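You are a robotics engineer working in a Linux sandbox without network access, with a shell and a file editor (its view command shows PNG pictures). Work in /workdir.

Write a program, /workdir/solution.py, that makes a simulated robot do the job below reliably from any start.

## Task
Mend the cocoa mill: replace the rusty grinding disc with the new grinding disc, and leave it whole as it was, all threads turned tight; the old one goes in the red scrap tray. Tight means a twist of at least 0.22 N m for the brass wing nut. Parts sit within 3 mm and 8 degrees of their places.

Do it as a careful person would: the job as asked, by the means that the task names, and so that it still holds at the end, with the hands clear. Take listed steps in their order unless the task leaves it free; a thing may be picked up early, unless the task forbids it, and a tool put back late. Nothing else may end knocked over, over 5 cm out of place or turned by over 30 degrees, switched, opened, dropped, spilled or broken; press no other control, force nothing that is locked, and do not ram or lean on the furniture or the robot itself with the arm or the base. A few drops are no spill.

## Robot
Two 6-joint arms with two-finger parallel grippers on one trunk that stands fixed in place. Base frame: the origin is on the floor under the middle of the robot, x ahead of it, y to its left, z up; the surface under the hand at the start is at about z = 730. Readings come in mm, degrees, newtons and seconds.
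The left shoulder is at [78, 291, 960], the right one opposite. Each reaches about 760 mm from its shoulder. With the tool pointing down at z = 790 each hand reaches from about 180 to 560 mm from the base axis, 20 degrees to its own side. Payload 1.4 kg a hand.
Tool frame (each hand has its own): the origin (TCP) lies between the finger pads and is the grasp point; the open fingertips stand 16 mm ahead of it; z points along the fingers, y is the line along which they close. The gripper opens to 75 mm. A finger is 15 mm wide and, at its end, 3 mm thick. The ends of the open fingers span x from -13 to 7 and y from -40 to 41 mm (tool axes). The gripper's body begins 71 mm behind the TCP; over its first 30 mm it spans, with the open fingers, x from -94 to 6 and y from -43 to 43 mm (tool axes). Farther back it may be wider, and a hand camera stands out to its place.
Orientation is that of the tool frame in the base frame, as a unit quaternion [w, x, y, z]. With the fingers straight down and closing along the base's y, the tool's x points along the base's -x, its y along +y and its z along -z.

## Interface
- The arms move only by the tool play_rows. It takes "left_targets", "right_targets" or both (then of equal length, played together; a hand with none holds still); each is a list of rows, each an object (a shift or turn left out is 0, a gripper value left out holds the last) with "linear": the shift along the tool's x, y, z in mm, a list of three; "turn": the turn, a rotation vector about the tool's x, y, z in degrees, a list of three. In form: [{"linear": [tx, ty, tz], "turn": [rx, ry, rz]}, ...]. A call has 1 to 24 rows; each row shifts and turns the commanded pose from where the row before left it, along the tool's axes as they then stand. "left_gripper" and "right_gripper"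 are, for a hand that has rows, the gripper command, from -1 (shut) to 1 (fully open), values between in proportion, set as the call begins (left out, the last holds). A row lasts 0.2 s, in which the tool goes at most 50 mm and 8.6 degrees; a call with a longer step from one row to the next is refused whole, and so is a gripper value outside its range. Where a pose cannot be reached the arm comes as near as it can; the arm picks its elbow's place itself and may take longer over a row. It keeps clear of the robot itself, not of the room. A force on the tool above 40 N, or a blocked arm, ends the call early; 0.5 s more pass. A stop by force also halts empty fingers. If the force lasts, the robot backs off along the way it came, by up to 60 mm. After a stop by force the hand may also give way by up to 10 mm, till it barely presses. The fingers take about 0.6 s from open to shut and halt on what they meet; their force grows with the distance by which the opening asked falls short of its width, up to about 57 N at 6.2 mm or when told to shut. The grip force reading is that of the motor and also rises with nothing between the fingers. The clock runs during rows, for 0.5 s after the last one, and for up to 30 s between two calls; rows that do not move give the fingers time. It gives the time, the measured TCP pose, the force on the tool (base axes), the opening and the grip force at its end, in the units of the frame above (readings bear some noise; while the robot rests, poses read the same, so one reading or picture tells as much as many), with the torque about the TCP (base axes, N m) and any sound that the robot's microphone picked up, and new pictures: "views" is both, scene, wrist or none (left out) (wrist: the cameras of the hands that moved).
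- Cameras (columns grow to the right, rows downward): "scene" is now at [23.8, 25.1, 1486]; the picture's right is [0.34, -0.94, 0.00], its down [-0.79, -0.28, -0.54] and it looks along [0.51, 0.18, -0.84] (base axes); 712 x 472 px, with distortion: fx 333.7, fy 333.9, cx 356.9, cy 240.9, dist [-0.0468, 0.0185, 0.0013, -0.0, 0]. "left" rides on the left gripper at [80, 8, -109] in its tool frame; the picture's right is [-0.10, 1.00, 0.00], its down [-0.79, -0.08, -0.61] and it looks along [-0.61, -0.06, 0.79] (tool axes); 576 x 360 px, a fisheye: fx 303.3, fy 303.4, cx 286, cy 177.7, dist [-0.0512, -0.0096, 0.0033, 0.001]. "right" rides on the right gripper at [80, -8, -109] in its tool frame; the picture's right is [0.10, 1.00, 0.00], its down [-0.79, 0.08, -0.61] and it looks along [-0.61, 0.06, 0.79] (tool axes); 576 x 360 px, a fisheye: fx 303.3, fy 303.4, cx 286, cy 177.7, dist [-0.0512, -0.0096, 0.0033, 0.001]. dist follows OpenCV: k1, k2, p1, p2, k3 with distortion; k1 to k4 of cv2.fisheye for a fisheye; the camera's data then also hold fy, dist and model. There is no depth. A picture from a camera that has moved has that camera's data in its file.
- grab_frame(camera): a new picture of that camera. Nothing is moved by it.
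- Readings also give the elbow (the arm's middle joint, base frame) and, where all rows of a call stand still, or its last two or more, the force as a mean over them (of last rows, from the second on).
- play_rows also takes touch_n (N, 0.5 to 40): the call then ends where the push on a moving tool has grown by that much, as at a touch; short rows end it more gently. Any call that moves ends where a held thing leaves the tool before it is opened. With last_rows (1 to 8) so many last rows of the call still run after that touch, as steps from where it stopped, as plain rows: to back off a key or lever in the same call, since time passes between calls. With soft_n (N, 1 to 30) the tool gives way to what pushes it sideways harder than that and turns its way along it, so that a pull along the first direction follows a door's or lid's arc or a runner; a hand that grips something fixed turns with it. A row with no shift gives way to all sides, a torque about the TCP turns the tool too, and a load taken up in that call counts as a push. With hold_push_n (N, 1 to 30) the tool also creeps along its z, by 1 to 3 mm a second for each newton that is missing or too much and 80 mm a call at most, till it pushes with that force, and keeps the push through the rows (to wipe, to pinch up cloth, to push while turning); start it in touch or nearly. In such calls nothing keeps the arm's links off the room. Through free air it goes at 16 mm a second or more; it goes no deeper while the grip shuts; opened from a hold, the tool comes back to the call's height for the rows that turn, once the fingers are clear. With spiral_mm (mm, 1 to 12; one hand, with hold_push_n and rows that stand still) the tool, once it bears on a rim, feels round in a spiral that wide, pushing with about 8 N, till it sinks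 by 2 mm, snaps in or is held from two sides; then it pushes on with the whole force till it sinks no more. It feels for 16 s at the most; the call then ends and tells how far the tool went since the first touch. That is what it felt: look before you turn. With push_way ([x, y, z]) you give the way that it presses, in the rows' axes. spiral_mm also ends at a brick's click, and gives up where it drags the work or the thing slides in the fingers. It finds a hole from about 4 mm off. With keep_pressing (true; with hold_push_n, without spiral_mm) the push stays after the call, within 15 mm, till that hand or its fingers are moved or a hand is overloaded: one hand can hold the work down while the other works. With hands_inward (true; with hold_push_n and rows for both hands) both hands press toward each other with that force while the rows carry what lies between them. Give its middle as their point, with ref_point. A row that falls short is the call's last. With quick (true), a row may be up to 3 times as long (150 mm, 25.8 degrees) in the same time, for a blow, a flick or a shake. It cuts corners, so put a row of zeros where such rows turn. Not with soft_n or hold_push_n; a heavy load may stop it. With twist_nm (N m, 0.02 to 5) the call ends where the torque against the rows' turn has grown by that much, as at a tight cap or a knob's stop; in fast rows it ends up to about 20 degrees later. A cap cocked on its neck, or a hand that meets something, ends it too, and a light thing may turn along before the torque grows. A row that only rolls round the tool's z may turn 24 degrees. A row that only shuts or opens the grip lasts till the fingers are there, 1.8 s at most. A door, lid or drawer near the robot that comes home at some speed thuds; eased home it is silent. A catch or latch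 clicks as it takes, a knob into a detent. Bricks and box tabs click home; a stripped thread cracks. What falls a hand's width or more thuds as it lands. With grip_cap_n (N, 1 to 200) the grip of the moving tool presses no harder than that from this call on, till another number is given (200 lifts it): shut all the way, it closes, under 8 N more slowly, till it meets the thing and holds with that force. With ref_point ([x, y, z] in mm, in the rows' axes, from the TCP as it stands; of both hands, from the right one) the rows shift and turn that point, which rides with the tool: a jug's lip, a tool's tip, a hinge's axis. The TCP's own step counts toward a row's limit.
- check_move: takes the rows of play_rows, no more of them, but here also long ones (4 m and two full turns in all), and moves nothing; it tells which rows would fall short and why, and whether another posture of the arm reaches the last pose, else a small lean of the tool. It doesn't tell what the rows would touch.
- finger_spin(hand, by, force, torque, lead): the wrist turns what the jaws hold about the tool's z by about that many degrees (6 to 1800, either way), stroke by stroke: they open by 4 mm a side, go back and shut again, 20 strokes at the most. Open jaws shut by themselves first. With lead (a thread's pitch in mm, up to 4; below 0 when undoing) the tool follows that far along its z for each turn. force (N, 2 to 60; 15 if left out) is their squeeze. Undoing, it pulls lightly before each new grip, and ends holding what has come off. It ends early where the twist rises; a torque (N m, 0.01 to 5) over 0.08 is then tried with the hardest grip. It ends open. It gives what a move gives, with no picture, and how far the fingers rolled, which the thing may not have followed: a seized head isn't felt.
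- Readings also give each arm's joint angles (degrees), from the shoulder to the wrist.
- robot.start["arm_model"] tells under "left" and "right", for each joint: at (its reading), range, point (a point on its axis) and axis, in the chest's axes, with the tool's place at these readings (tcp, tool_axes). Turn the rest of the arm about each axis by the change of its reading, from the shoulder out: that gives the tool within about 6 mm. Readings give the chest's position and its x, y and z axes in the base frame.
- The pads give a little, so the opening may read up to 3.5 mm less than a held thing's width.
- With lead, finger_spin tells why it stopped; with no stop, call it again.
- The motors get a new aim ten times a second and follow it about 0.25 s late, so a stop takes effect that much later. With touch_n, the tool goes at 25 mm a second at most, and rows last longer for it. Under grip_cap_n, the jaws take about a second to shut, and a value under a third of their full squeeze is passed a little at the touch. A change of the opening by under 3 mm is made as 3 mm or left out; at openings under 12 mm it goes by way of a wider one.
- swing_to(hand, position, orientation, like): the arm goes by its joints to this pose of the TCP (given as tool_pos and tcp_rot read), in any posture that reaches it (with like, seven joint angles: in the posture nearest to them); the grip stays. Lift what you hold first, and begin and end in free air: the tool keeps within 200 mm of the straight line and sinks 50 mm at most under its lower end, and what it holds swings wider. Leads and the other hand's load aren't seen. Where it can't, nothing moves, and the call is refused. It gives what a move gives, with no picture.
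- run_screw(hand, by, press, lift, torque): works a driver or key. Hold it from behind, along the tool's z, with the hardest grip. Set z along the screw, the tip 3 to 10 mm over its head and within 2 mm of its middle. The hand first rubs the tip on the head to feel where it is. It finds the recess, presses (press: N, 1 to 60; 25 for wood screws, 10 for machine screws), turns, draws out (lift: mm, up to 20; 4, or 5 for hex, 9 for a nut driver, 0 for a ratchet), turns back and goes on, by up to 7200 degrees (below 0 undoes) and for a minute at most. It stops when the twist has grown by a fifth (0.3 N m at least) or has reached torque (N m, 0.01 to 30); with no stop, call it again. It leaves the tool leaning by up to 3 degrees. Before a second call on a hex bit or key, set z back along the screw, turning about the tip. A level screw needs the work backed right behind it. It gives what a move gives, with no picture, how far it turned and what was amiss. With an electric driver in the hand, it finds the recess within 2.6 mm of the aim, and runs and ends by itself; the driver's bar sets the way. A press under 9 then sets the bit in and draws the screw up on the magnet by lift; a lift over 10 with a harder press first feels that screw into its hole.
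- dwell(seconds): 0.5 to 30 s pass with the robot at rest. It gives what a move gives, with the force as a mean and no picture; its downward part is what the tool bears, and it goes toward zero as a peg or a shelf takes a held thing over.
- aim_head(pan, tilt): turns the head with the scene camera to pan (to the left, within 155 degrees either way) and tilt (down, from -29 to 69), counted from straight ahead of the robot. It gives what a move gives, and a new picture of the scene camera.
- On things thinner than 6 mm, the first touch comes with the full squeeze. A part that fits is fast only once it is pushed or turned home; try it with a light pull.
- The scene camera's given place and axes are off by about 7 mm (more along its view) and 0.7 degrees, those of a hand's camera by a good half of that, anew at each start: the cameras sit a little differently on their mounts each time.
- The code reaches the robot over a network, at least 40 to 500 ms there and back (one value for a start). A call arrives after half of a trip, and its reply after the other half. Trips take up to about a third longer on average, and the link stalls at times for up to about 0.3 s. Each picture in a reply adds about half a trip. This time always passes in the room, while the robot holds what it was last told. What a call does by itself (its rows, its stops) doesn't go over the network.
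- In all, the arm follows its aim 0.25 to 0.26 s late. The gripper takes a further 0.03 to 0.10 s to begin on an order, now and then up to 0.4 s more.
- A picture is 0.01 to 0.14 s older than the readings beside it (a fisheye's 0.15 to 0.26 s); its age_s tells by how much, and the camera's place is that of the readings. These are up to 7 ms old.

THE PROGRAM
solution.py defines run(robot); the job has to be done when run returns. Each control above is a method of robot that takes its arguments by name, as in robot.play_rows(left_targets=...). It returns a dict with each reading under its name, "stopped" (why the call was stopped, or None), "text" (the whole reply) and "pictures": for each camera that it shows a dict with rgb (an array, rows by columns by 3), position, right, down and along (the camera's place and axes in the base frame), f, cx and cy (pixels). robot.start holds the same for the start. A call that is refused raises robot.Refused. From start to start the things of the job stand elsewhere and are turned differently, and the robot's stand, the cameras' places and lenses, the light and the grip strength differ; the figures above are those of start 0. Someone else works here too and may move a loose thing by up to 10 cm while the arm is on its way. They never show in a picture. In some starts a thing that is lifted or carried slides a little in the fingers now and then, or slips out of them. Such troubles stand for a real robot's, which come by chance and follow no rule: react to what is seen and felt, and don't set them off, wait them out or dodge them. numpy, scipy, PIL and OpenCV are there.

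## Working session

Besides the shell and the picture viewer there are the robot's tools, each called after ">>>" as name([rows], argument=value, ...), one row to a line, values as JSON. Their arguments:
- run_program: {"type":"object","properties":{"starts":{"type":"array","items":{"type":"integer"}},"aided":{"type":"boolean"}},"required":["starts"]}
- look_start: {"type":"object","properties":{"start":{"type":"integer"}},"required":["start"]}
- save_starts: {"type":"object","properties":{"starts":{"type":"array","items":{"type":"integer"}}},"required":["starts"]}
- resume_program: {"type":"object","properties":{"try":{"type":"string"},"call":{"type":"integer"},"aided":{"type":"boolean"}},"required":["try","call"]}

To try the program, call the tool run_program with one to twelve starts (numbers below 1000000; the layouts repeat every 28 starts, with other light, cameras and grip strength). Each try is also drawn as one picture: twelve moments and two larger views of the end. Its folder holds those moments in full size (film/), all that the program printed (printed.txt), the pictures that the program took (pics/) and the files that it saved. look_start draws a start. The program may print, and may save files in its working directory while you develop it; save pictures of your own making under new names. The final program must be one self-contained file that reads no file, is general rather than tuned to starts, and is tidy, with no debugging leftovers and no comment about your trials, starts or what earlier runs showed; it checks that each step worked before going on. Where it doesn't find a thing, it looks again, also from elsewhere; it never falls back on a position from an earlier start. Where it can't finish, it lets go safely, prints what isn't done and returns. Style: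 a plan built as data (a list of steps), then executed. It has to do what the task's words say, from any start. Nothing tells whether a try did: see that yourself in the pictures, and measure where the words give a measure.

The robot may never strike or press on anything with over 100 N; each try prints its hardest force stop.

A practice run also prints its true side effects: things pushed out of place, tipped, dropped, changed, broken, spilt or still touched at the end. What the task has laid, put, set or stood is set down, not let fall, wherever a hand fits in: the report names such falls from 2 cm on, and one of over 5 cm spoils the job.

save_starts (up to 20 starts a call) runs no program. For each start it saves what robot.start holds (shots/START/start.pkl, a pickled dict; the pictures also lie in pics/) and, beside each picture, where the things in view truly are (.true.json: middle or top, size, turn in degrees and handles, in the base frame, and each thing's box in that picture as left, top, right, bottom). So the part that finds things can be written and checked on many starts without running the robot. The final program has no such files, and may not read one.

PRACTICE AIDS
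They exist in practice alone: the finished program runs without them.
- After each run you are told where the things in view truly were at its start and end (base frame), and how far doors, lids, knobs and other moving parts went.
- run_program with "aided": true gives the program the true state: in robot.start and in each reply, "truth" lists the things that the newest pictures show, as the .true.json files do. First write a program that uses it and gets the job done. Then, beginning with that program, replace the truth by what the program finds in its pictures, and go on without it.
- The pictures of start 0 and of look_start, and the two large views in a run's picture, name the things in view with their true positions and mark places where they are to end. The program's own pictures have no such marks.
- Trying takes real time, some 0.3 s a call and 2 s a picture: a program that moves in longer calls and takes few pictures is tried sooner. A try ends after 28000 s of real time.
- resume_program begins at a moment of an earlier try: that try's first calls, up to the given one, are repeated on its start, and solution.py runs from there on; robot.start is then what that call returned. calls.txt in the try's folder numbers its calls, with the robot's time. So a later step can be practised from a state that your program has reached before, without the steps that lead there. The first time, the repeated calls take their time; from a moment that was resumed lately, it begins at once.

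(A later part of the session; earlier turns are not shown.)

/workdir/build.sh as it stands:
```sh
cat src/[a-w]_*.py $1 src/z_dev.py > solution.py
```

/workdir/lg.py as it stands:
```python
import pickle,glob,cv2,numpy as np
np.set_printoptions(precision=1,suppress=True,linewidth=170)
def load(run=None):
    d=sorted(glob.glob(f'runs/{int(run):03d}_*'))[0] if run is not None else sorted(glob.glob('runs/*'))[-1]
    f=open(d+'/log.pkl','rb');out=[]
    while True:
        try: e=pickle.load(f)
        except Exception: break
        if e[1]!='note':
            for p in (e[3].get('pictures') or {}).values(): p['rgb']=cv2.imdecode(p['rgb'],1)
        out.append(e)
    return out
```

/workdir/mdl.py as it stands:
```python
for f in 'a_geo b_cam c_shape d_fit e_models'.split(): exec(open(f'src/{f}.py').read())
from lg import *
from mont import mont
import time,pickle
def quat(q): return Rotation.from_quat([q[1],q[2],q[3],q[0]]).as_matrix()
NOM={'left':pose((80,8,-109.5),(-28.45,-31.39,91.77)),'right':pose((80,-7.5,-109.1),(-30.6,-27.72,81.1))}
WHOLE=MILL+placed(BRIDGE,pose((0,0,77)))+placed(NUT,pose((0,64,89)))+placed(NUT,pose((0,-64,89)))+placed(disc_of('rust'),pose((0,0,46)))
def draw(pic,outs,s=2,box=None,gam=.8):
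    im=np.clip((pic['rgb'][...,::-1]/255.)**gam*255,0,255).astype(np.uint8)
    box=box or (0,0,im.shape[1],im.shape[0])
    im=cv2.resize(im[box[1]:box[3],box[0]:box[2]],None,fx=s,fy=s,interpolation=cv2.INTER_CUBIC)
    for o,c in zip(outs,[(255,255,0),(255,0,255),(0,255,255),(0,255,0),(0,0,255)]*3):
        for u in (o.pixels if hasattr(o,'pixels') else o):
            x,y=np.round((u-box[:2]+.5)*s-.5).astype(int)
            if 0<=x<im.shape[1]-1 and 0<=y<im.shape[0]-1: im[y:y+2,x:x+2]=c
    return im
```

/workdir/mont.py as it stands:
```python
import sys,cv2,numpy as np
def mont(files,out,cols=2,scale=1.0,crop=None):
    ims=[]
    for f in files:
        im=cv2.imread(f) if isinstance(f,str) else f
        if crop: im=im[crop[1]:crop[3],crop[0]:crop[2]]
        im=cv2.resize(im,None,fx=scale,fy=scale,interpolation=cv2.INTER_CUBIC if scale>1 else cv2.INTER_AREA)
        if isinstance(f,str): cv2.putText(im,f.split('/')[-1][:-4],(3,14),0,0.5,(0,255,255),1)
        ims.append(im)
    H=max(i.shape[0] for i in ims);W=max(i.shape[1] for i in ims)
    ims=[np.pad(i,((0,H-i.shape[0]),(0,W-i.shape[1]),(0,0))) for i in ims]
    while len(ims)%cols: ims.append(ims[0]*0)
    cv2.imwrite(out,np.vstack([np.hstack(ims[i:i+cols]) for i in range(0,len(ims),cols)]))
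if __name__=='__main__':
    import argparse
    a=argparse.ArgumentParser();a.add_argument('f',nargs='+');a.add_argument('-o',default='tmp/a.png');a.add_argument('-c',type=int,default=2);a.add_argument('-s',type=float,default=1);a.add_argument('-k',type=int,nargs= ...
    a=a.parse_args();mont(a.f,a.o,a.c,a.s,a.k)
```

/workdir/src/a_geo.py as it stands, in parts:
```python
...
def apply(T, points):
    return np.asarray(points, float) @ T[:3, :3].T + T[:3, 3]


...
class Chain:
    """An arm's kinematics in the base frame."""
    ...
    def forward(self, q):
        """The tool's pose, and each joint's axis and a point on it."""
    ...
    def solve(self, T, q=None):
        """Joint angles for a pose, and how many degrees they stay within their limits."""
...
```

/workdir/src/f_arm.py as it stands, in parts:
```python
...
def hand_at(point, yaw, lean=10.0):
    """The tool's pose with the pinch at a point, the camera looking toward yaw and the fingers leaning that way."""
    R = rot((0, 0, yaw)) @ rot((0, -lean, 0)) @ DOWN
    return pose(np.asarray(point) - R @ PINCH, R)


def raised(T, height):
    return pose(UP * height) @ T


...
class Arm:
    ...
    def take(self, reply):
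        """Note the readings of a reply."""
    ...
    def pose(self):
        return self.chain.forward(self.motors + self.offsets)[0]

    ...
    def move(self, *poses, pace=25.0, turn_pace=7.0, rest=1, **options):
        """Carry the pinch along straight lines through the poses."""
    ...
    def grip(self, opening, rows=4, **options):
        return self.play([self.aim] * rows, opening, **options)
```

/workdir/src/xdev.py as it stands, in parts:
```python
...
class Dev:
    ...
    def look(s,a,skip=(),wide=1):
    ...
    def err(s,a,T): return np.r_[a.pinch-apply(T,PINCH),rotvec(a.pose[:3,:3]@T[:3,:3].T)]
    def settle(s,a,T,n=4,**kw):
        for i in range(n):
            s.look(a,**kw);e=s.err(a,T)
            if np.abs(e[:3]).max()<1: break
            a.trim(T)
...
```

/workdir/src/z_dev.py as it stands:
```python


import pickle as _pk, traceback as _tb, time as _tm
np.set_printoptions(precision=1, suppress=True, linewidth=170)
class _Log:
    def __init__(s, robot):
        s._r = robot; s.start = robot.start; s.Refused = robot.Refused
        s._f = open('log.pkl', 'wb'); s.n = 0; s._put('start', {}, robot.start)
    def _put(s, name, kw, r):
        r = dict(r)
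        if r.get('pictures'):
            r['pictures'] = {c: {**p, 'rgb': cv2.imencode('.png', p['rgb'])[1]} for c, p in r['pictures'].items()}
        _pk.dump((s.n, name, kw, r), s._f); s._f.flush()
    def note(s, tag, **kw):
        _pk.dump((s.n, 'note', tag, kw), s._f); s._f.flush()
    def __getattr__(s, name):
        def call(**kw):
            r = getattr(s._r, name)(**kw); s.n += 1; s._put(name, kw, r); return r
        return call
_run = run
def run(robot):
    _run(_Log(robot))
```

View /workdir/tmp/a.png

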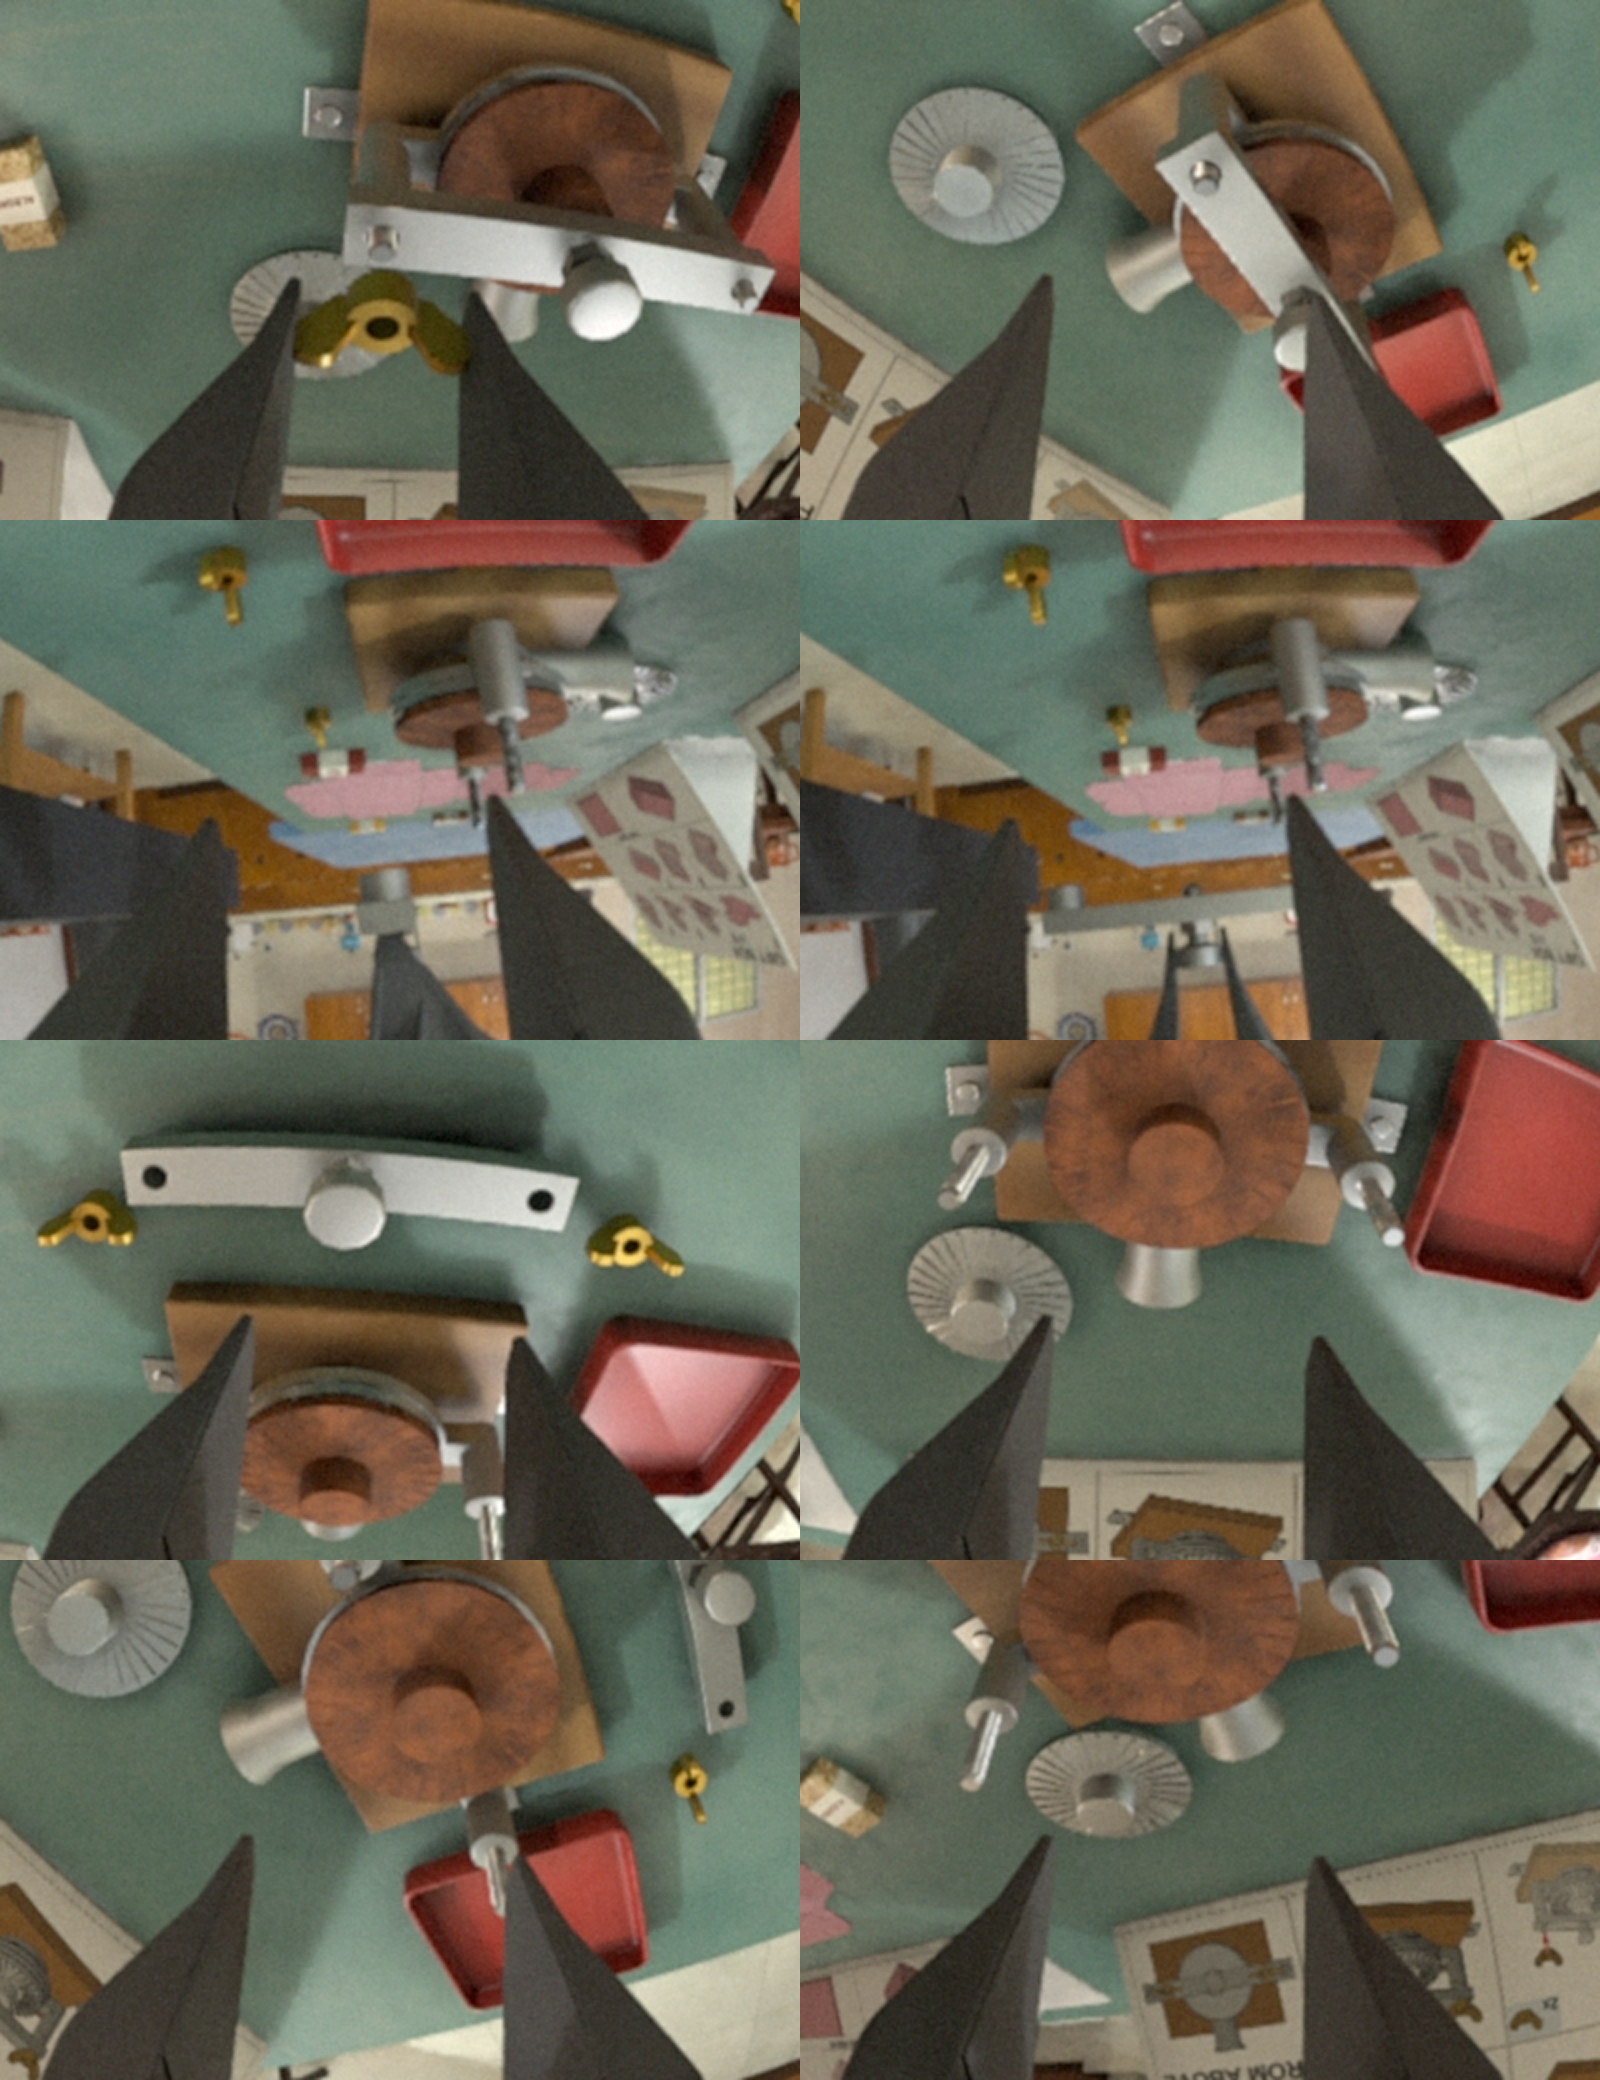

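```bash
cd /workdir; cat > src/x4.py <<'E'

def old_log(path):
    import pickle
    f=open(path+'/log.pkl','rb');out=[]
    while True:
        try: e=pickle.load(f)
        except Exception: return out
        if e[1]!='note':
            for p in (e[3].get('pictures') or {}).values(): p['rgb']=cv2.imdecode(p['rgb'],1)
        out.append(e)
def run(robot):
    print([k for k in robot.start])
    log=old_log('/workdir/runs/006_start2');now=robot.start;robot.start=log[0][3]
    d=Dev(robot);L,R=d.arms
    for n,name,kw,r in log:
        for a in d.arms:
            if name=='play_rows':
                for row in kw.get(a.side+'_targets',[]): a.aim=a.aim@pose(row['linear'],row['turn'])
                a.take(r);a.goal=a.pose
    d.parts={'disc':d.parts['disc']}
    home=lambda a:a.move(hand_at((300,300 if a is L else -300,930),0))
    def shot(a,T,tag):
        a.move(T,rest=2);d.look(a,wide=1.5);print(robot.n,tag)
    a=R;c=apply(d.mill,(0,0,62));T=hand_at(c,0);a.move(raised(T,100),raised(T,55));d.look(a,wide=1.5);a.grip(50);a.move(T,pace=8);d.settle(a,T)
    a.grip(0);print('hub',a.width,a.force);d.look(a);del d.parts['disc']
    for z in (10,20,30,60):
        a.move(raised(T,z),pace=5);print(z,d.err(a,a.goal),a.force,a.width);d.look(a)
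    a.move(raised(T,80));a.move(hand_at((330,-120,920),90,40))
    L.move(hand_at((330,70,830),-90,50),rest=2);robot.grab_frame(camera='left');print(robot.n,'disc from below');home(L)
    a.move(hand_at((350,-120,880),0))
    T=hand_at(apply(d.mill,(0,175,20)),45,15);a.move(raised(T,120),raised(T,30));d.look(a);a.move(raised(T,3),pace=4);print(d.err(a,T),a.force);a.grip(50);a.move(raised(T,120));robot.grab_frame(camera='right');print(robot.n,'tray')
    for yaw,lean in ((0,10),(60,10),(-30,25),(0,-15)): shot(R,hand_at(apply(d.mill,(0,0,125 if lean>0 else 80)),yaw,lean),'empty')
    a.move(raised(a.goal,50));shot(R,hand_at((505,-177,800),0,20),'new');shot(R,hand_at((505,-177,800),40,35),'new')
    a.move(raised(a.goal,100));home(R)
    robot.aim_head(pan=0,tilt=58)
E
sh build.sh "src/xdev.py src/x4.py"
cat > t9.py <<'E'
from mdl import *
from scipy.optimize import least_squares
np.set_printoptions(precision=2)
L=load(6);st=L[0][3]
for h in ('left','right'):
    ch=Chain(st,h);aim=pose(st[h+'_tool_pos'],quat(st[h+'_tcp_rot']));A=[];B=[];Js=[]
    for n,name,kw,r in L[1:]:
        if name!='play_rows' or h+'_targets' not in kw: continue
        for row in kw[h+'_targets']: aim=aim@pose(row.get('linear',(0,0,0)),row.get('turn',(0,0,0)))
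        tool=pose(r[h+'_tool_pos'],quat(r[h+'_tcp_rot']));q=ch.solve(tool,np.array(r[h+'_joint angles'])[ch.USED])[0]
        lag=ch.solve(aim,q)[0]-q;T,P,Ax=ch.forward(q)
        Js.append(np.c_[np.cross(Ax,T[:3,3]-P)/1000,Ax]);A.append(lag);B.append(np.r_[r.get(h+'_mean force',r[h+'_contact_force']),r[h+'_wrist_torque']])
    A=np.array(A);B=np.array(B);J=np.array(Js)
    def res(x):
        tau=A*x[:6]+x[8:14]
        W=-np.linalg.solve(J.transpose(0,2,1)@J+np.diag([x[6]**2]*3+[x[7]**2]*3),np.einsum('nji,nj->ni',J,tau)[...,None])[...,0]
        return ((W-B)*[1,1,1,15,15,15]).ravel()
    r=least_squares(res,[1.4,1.4,1.4,.2,.2,.2,.03,.3]+[0]*6,loss='soft_l1');print(r.x,r.fun.reshape(-1,6).std(0),(B*[1,1,1,15,15,15]).std(0))
E
python3 t9.py
```

```text
[-0.07  0.63  2.88  0.48  1.05  1.42 -0.12  4.36 -0.12 -0.28 -1.07 -0.21 -0.25 -0.04] [2.47 2.49 1.54 2.14 1.64 0.53] [3.7  3.6  2.14 2.29 1.71 0.79]
[ 0.93  0.69  2.5   0.87  0.97  0.98  0.23  3.62  0.03  0.56 -2.15  0.19 -0.03 -0.05] [2.64 1.36 2.09 1.24 2.83 0.53] [3.66 2.03 2.62 1.23 3.01 0.99]
```

>>> resume_program(try="006_start2", call=310, aided=true)

```text
start 2: the program ran to its end; ended at 681 s after 50 calls; force stops 0; side effects: none; picture: runs/007_start2/film.png
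truly, at the start (base frame, mm): new grinding disc middle [505.0, -177.0, 742.0], turned 163.0 degrees; mill bridge middle [390.0, -89.0, 819.0], turned -90.0 degrees; brass wing nut middle [390.0, -25.0, 830.0], turned -90.0 degrees; brass wing nut middle [390.0, -153.0, 830.0], turned -90.0 degrees; rusty grinding disc middle [390.0, -89.0, 788.0], turned -90.0 degrees; red scrap tray top [390.0, 86.0, 734.0], turned -90.0 degrees; red scrap tray middle [390.0, 86.0, 741.0], turned -90.0 degrees; quince paste middle [290.0, -319.0, 739.0], turned 174.0 degrees; amaranth bar middle [430.0, -329.0, 739.0], turned -173.0 degrees; pink gift box left inner wall middle [320.0, -396.0, 731.0], turned to 0.0 degrees (shut 90.0, open 0.0); pink gift box left wall top middle [320.0, -424.0, 731.0], turned to 0.0 degrees (shut 90.0, open 0.0); pink gift box left outer wall middle [320.0, -452.0, 731.0], turned to -0.0 degrees (shut 90.0, open 0.0); pink gift box left front ear middle [242.0, -457.0, 731.0], turned to -0.0 degrees (shut 90.0, open 0.0); pink gift box left back ear middle [398.0, -457.0, 731.0], turned to 0.0 degrees (shut 90.0, open 0.0); pink gift box left lid wing middle [480.0, -467.0, 731.0], turned to 0.0 degrees (shut 90.0, open 0.0)
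truly, at the end (base frame, mm): new grinding disc middle [505.0, -177.0, 742.0], turned 163.0 degrees; mill bridge middle [268.0, -93.0, 753.0], turned -90.0 degrees; brass wing nut middle [288.0, 18.0, 741.0], turned -88.0 degrees; brass wing nut middle [294.0, -191.0, 741.0], turned 90.0 degrees; rusty grinding disc middle [391.0, 81.0, 746.0], turned -44.0 degrees; red scrap tray top [390.0, 86.0, 734.0], turned -90.0 degrees; quince paste middle [290.0, -319.0, 739.0], turned 174.0 degrees; pink gift box left inner wall middle [320.0, -396.0, 731.0], turned to 0.0 degrees (shut 90.0, open 0.0); pink gift box left wall top middle [320.0, -424.0, 731.0], turned to 0.0 degrees (shut 90.0, open 0.0); amaranth bar middle [430.0, -329.0, 739.0], turned -173.0 degrees; pink gift box left outer wall middle [320.0, -452.0, 731.0], turned to -0.0 degrees (shut 90.0, open 0.0); pink gift box left front ear middle [242.0, -457.0, 731.0], turned to -0.0 degrees (shut 90.0, open 0.0); pink gift box left back ear middle [398.0, -457.0, 731.0], turned to 0.0 degrees (shut 90.0, open 0.0); red scrap tray middle [390.0, 86.0, 741.0], turned -90.0 degrees; pink gift box left lid wing middle [480.0, -467.0, 731.0], turned to 0.0 degrees (shut 90.0, open 0.0); pink gift box middle [320.0, -564.0, 731.0], turned -90.0 degrees
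truly, parts that move: pink gift box left inner wall turns from 90 (shut) to 0 (open) degrees: 0 at the start, 0 to 0 on the way, 0 at the end; pink gift box left wall top turns from 90 (shut) to 0 (open) degrees: 0 at the start, 0 to 0 on the way, 0 at the end; pink gift box left outer wall turns from 90 (shut) to 0 (open) degrees: -0 at the start, -0 to -0 on the way, -0 at the end; pink gift box left front ear turns from 90 (shut) to 0 (open) degrees: -0 at the start, -0 to -0 on the way, -0 at the end; pink gift box left back ear turns from 90 (shut) to 0 (open) degrees: 0 at the start, 0 to 0 on the way, 0 at the end; pink gift box left lid wing turns from 90 (shut) to 0 (open) degrees: 0 at the start, 0 to 0 on the way, 0 at the end
['stopped', 'text', 'clock', 'left_tool_pos', 'left_tcp_rot', 'left_contact_force', 'left_wrist_torque', 'left_width', 'left_gripper_force', 'left_joint angles', 'left_elbow', 'right_tool_pos', 'right_tcp_rot', 'right_contact_force', 'right_wrist_torque', 'right_width', 'right_gripper_force', 'right_joint angles', 'right_elbow', "right joints allow a turn about the tool's z of", 'chest position', 'chest axes', 'head pan, tilt', 'truth', 'pictures', 'arm_model']
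hub 29.6 [4.6 2.8 0.5]
10 [-2.4 -0.6  4.8 -0.7  1.8 -0.1] [-1.6 -2.  -5.3] 29.6
16 look 0.51 jump [-0.9  1.6 -0.5] off [-1.3  0.8 -0.6  1.5 -1.9  0.8]
20 [-1.9  0.3  0.6 -0.8  1.6 -0.1] [-0.6 -0.4 -7.4] 29.6
18 look 0.50 jump [-0.6  1.1 -0.3] off [-1.1  0.8 -0.7  1.5 -1.8  0.8]
30 [-1.3  1.6  0.3 -0.9  1.6  0.1] [-0.8 -0.3 -6.4] 29.6
20 look 0.47 jump [ 0.   0.1 -0. ] off [-1.1  0.8 -0.6  1.4 -2.   0.7]
60 [-1.1  2.   0.3 -0.7  1.6  0.1] [-1.1  0.4 -6.5] 29.6
22 look 0.44 jump [ 0.7 -0.3 -0.4] off [-1.1  0.8 -0.6  1.4 -2.   0.7]
26 disc from below
30 look 0.52 jump [ 0.6 -1.9  3.9] off [-1.5  1.6 -3.   4.2 -2.3  1.7]
[-3.9 -5.6  8.9 -1.5  1.7  0.5] [1.1 1.  1.7]
34 tray
36 empty
38 empty
40 look 0.49 jump [ 2.2  0.5 -1.4] off [-1.6  1.4 -1.3  1.7 -1.6  1.6]
40 empty
42 empty
45 look 0.59 jump [-11.8   8.3  -2.5] off [ 0.1  2.  -1.3  0.2 -1.3  1.9]
45 new
47 look 0.43 jump [-3.7 -8.1  6.9] off [ 0.1  2.  -1.3  0.2 -1.3  1.9]
47 new
```

```bash
cd /workdir; python3 - <<'E'
from mdl import *
L=load(7);D={e[0]:p for e in L[1:] if e[1]!='note' for p in (e[3].get('pictures') or {}).values()}
mont([draw(D[n],[],2,(100,0,500,260)) for n in (14,22,26,34,38,42)],'tmp/a.png')
E
```

```text
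(no output)
```

View /workdir/tmp/a.png

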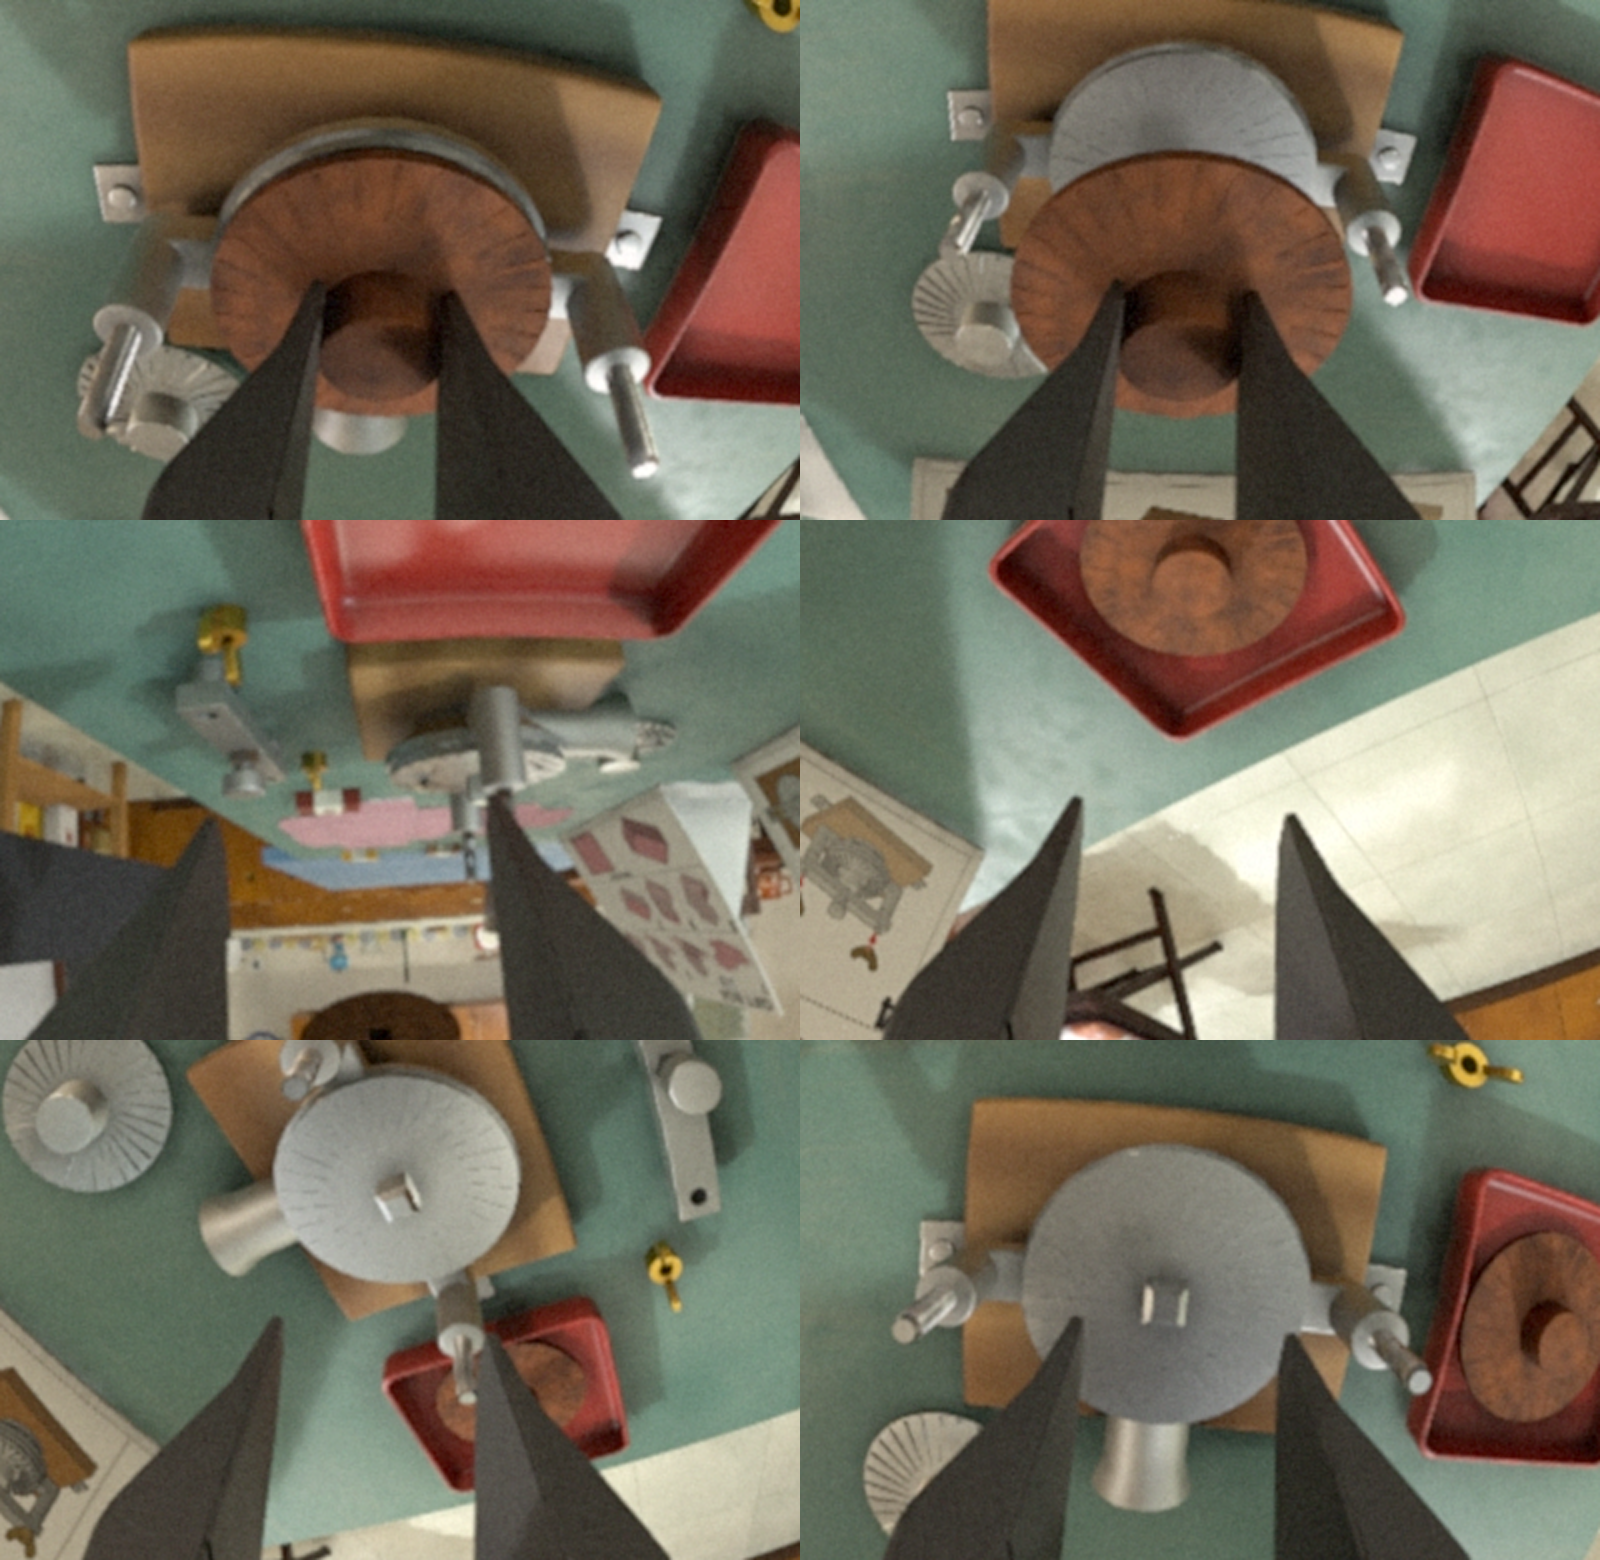

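```bash
cd /workdir && ls && ls src runs && cat src/a_geo.py src/b_cam.py
```

```text
ba.py
build.sh
lg.py
mdl.py
mont.py
pics
runs
shots
solution.py
src
start0
t1.py
t2.py
t3.py
t4.py
t5.py
t6.py
t7.py
t8.py
t9.py
tab.py
tmp
runs:
003_start3
004_start1
005_start9
006_start2
007_start2

src:
a_geo.py
b_cam.py
c_shape.py
d_fit.py
e_models.py
f_arm.py
x1.py
x2.py
x3.py
x4.py
xdev.py
z_dev.py
import copy

import numpy as np
import cv2
from scipy import ndimage
from scipy.spatial import ConvexHull
from scipy.spatial.transform import Rotation

UP = np.array([0.0, 0.0, 1.0])


def rot(vector):
    """Rotation matrix of a rotation vector in degrees."""
    return cv2.Rodrigues(np.radians(np.asarray(vector, float)))[0]


def rotvec(matrix):
    """Rotation vector in degrees of a rotation matrix."""
    return Rotation.from_matrix(matrix).as_rotvec(degrees=True)


def pose(position=(0, 0, 0), turn=None):
    T = np.eye(4)
    T[:3, 3] = position
    if turn is not None:
        T[:3, :3] = turn if np.ndim(turn) == 2 else rot(turn)
    return T


def inv(T):
    return pose(-T[:3, :3].T @ T[:3, 3], T[:3, :3].T)


def apply(T, points):
    return np.asarray(points, float) @ T[:3, :3].T + T[:3, 3]


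def unit(v):
    return v / np.maximum(np.linalg.norm(v, axis=-1, keepdims=True), 1e-9)


def wrap(angle, period=360.0):
    return (angle + period / 2) % period - period / 2


class Chain:
    """An arm's kinematics in the base frame."""

    USED = [0, 1, 3, 4, 5, 6]

    def __init__(self, start, side):
        model = start["arm_model"][side]
        chest = pose(start["chest position"], np.array(start["chest axes"]).T)
        self.zero = np.array(model["at"])[self.USED]
        self.limits = np.array(model["range"])[self.USED]
        self.points = apply(chest, model["point"])[self.USED]
        self.axes = unit((np.array(model["axis"]) @ chest[:3, :3].T)[self.USED])
        axes = Rotation.from_matrix(np.array(model["tool_axes"]).T).as_matrix()
        self.tool = chest @ pose(model["tcp"], axes)
        self.base = self.points[0]

    def forward(self, q):
        """The tool's pose, and each joint's axis and a point on it."""
        T, points, axes = np.eye(4), [], []
        for point, axis, turn in zip(self.points, self.axes, q - self.zero):
            points.append(apply(T, point))
            axes.append(T[:3, :3] @ axis)
            R = rot(axis * turn)
            T = T @ pose(point - R @ point, R)
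        return T @ self.tool, np.array(points), np.array(axes)

    def solve(self, T, q=None):
        """Joint angles for a pose, and how many degrees they stay within their limits."""
        q = self.zero.copy() if q is None else np.array(q, float)
        for _ in range(40):
            now, points, axes = self.forward(q)
            miss = np.r_[T[:3, 3] - now[:3, 3], 3 * rotvec(T[:3, :3] @ now[:3, :3].T)]
            if np.abs(miss).max() < 0.05:
                return q, min((q - self.limits[:, 0]).min(), (self.limits[:, 1] - q).min())
            J = np.vstack([np.radians(np.cross(axes, now[:3, 3] - points).T), 3 * axes.T])
            step = np.linalg.solve(J.T @ J + 0.01 * np.eye(6), J.T @ miss)
            q += step * min(1, 25 / np.abs(step).max())
            q[2] = max(q[2], 15)
        return q, -20 - np.linalg.norm(miss)


class Lens:
    """Projection of a camera: x to the picture's right, y down, z along the view."""

    def __init__(self, picture):
        self.focal = np.array([picture["f"], picture.get("fy", picture["f"])])
        self.centre = np.array([picture["cx"], picture["cy"]])
        self.dist = np.r_[np.asarray(picture.get("dist", []), float), np.zeros(5)]
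        self.fisheye = picture.get("model") == "fisheye"
        self.height, self.width = picture["rgb"].shape[:2]
        self._rays = None

    def project(self, P):
        k = self.dist
        if self.fisheye:
            r = np.maximum(np.hypot(P[..., 0], P[..., 1]), 1e-9)
            t = np.minimum(np.arctan2(r, P[..., 2]), 1.5)
            t2 = t * t
            scale = t * (1 + t2 * (k[0] + t2 * (k[1] + t2 * (k[2] + t2 * k[3])))) / r
            return P[..., :2] * scale[..., None] * self.focal + self.centre
        xy = np.clip(P[..., :2] / np.maximum(P[..., 2:], 1e-6), -2, 2)
        x, y = xy[..., 0], xy[..., 1]
        r2 = x * x + y * y
        g = 1 + r2 * (k[0] + r2 * (k[1] + r2 * k[4]))
        u = x * g + 2 * k[2] * x * y + k[3] * (r2 + 2 * x * x)
        v = y * g + k[2] * (r2 + 2 * y * y) + 2 * k[3] * x * y
        return np.stack([u, v], -1) * self.focal + self.centre

    def ray(self, pixels):
        goal = (np.asarray(pixels, float) - self.centre) / self.focal
        guess = goal.copy()
        for _ in range(8):
            if self.fisheye:
                t = np.maximum(np.linalg.norm(guess, axis=-1, keepdims=True), 1e-9)
                P = np.concatenate([guess * np.sin(t) / t, np.cos(t)], -1)
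            else:
                P = np.concatenate([guess, np.ones_like(guess[..., :1])], -1)
            guess += goal - (self.project(P) - self.centre) / self.focal
        return unit(P)

    def rays(self):
        if self._rays is None:
            self._rays = self.ray(np.dstack(np.meshgrid(np.arange(self.width), np.arange(self.height))))
        return self._rays

    def shows(self, pixels, margin=2):
        return ((pixels[..., 0] >= margin) & (pixels[..., 0] <= self.width - 1 - margin)
                & (pixels[..., 1] >= margin) & (pixels[..., 1] <= self.height - 1 - margin))


def camera_pose(picture):
    axes = np.array([picture["right"], picture["down"], picture["along"]], float).T
    return pose(picture["position"], Rotation.from_matrix(axes).as_matrix())
```

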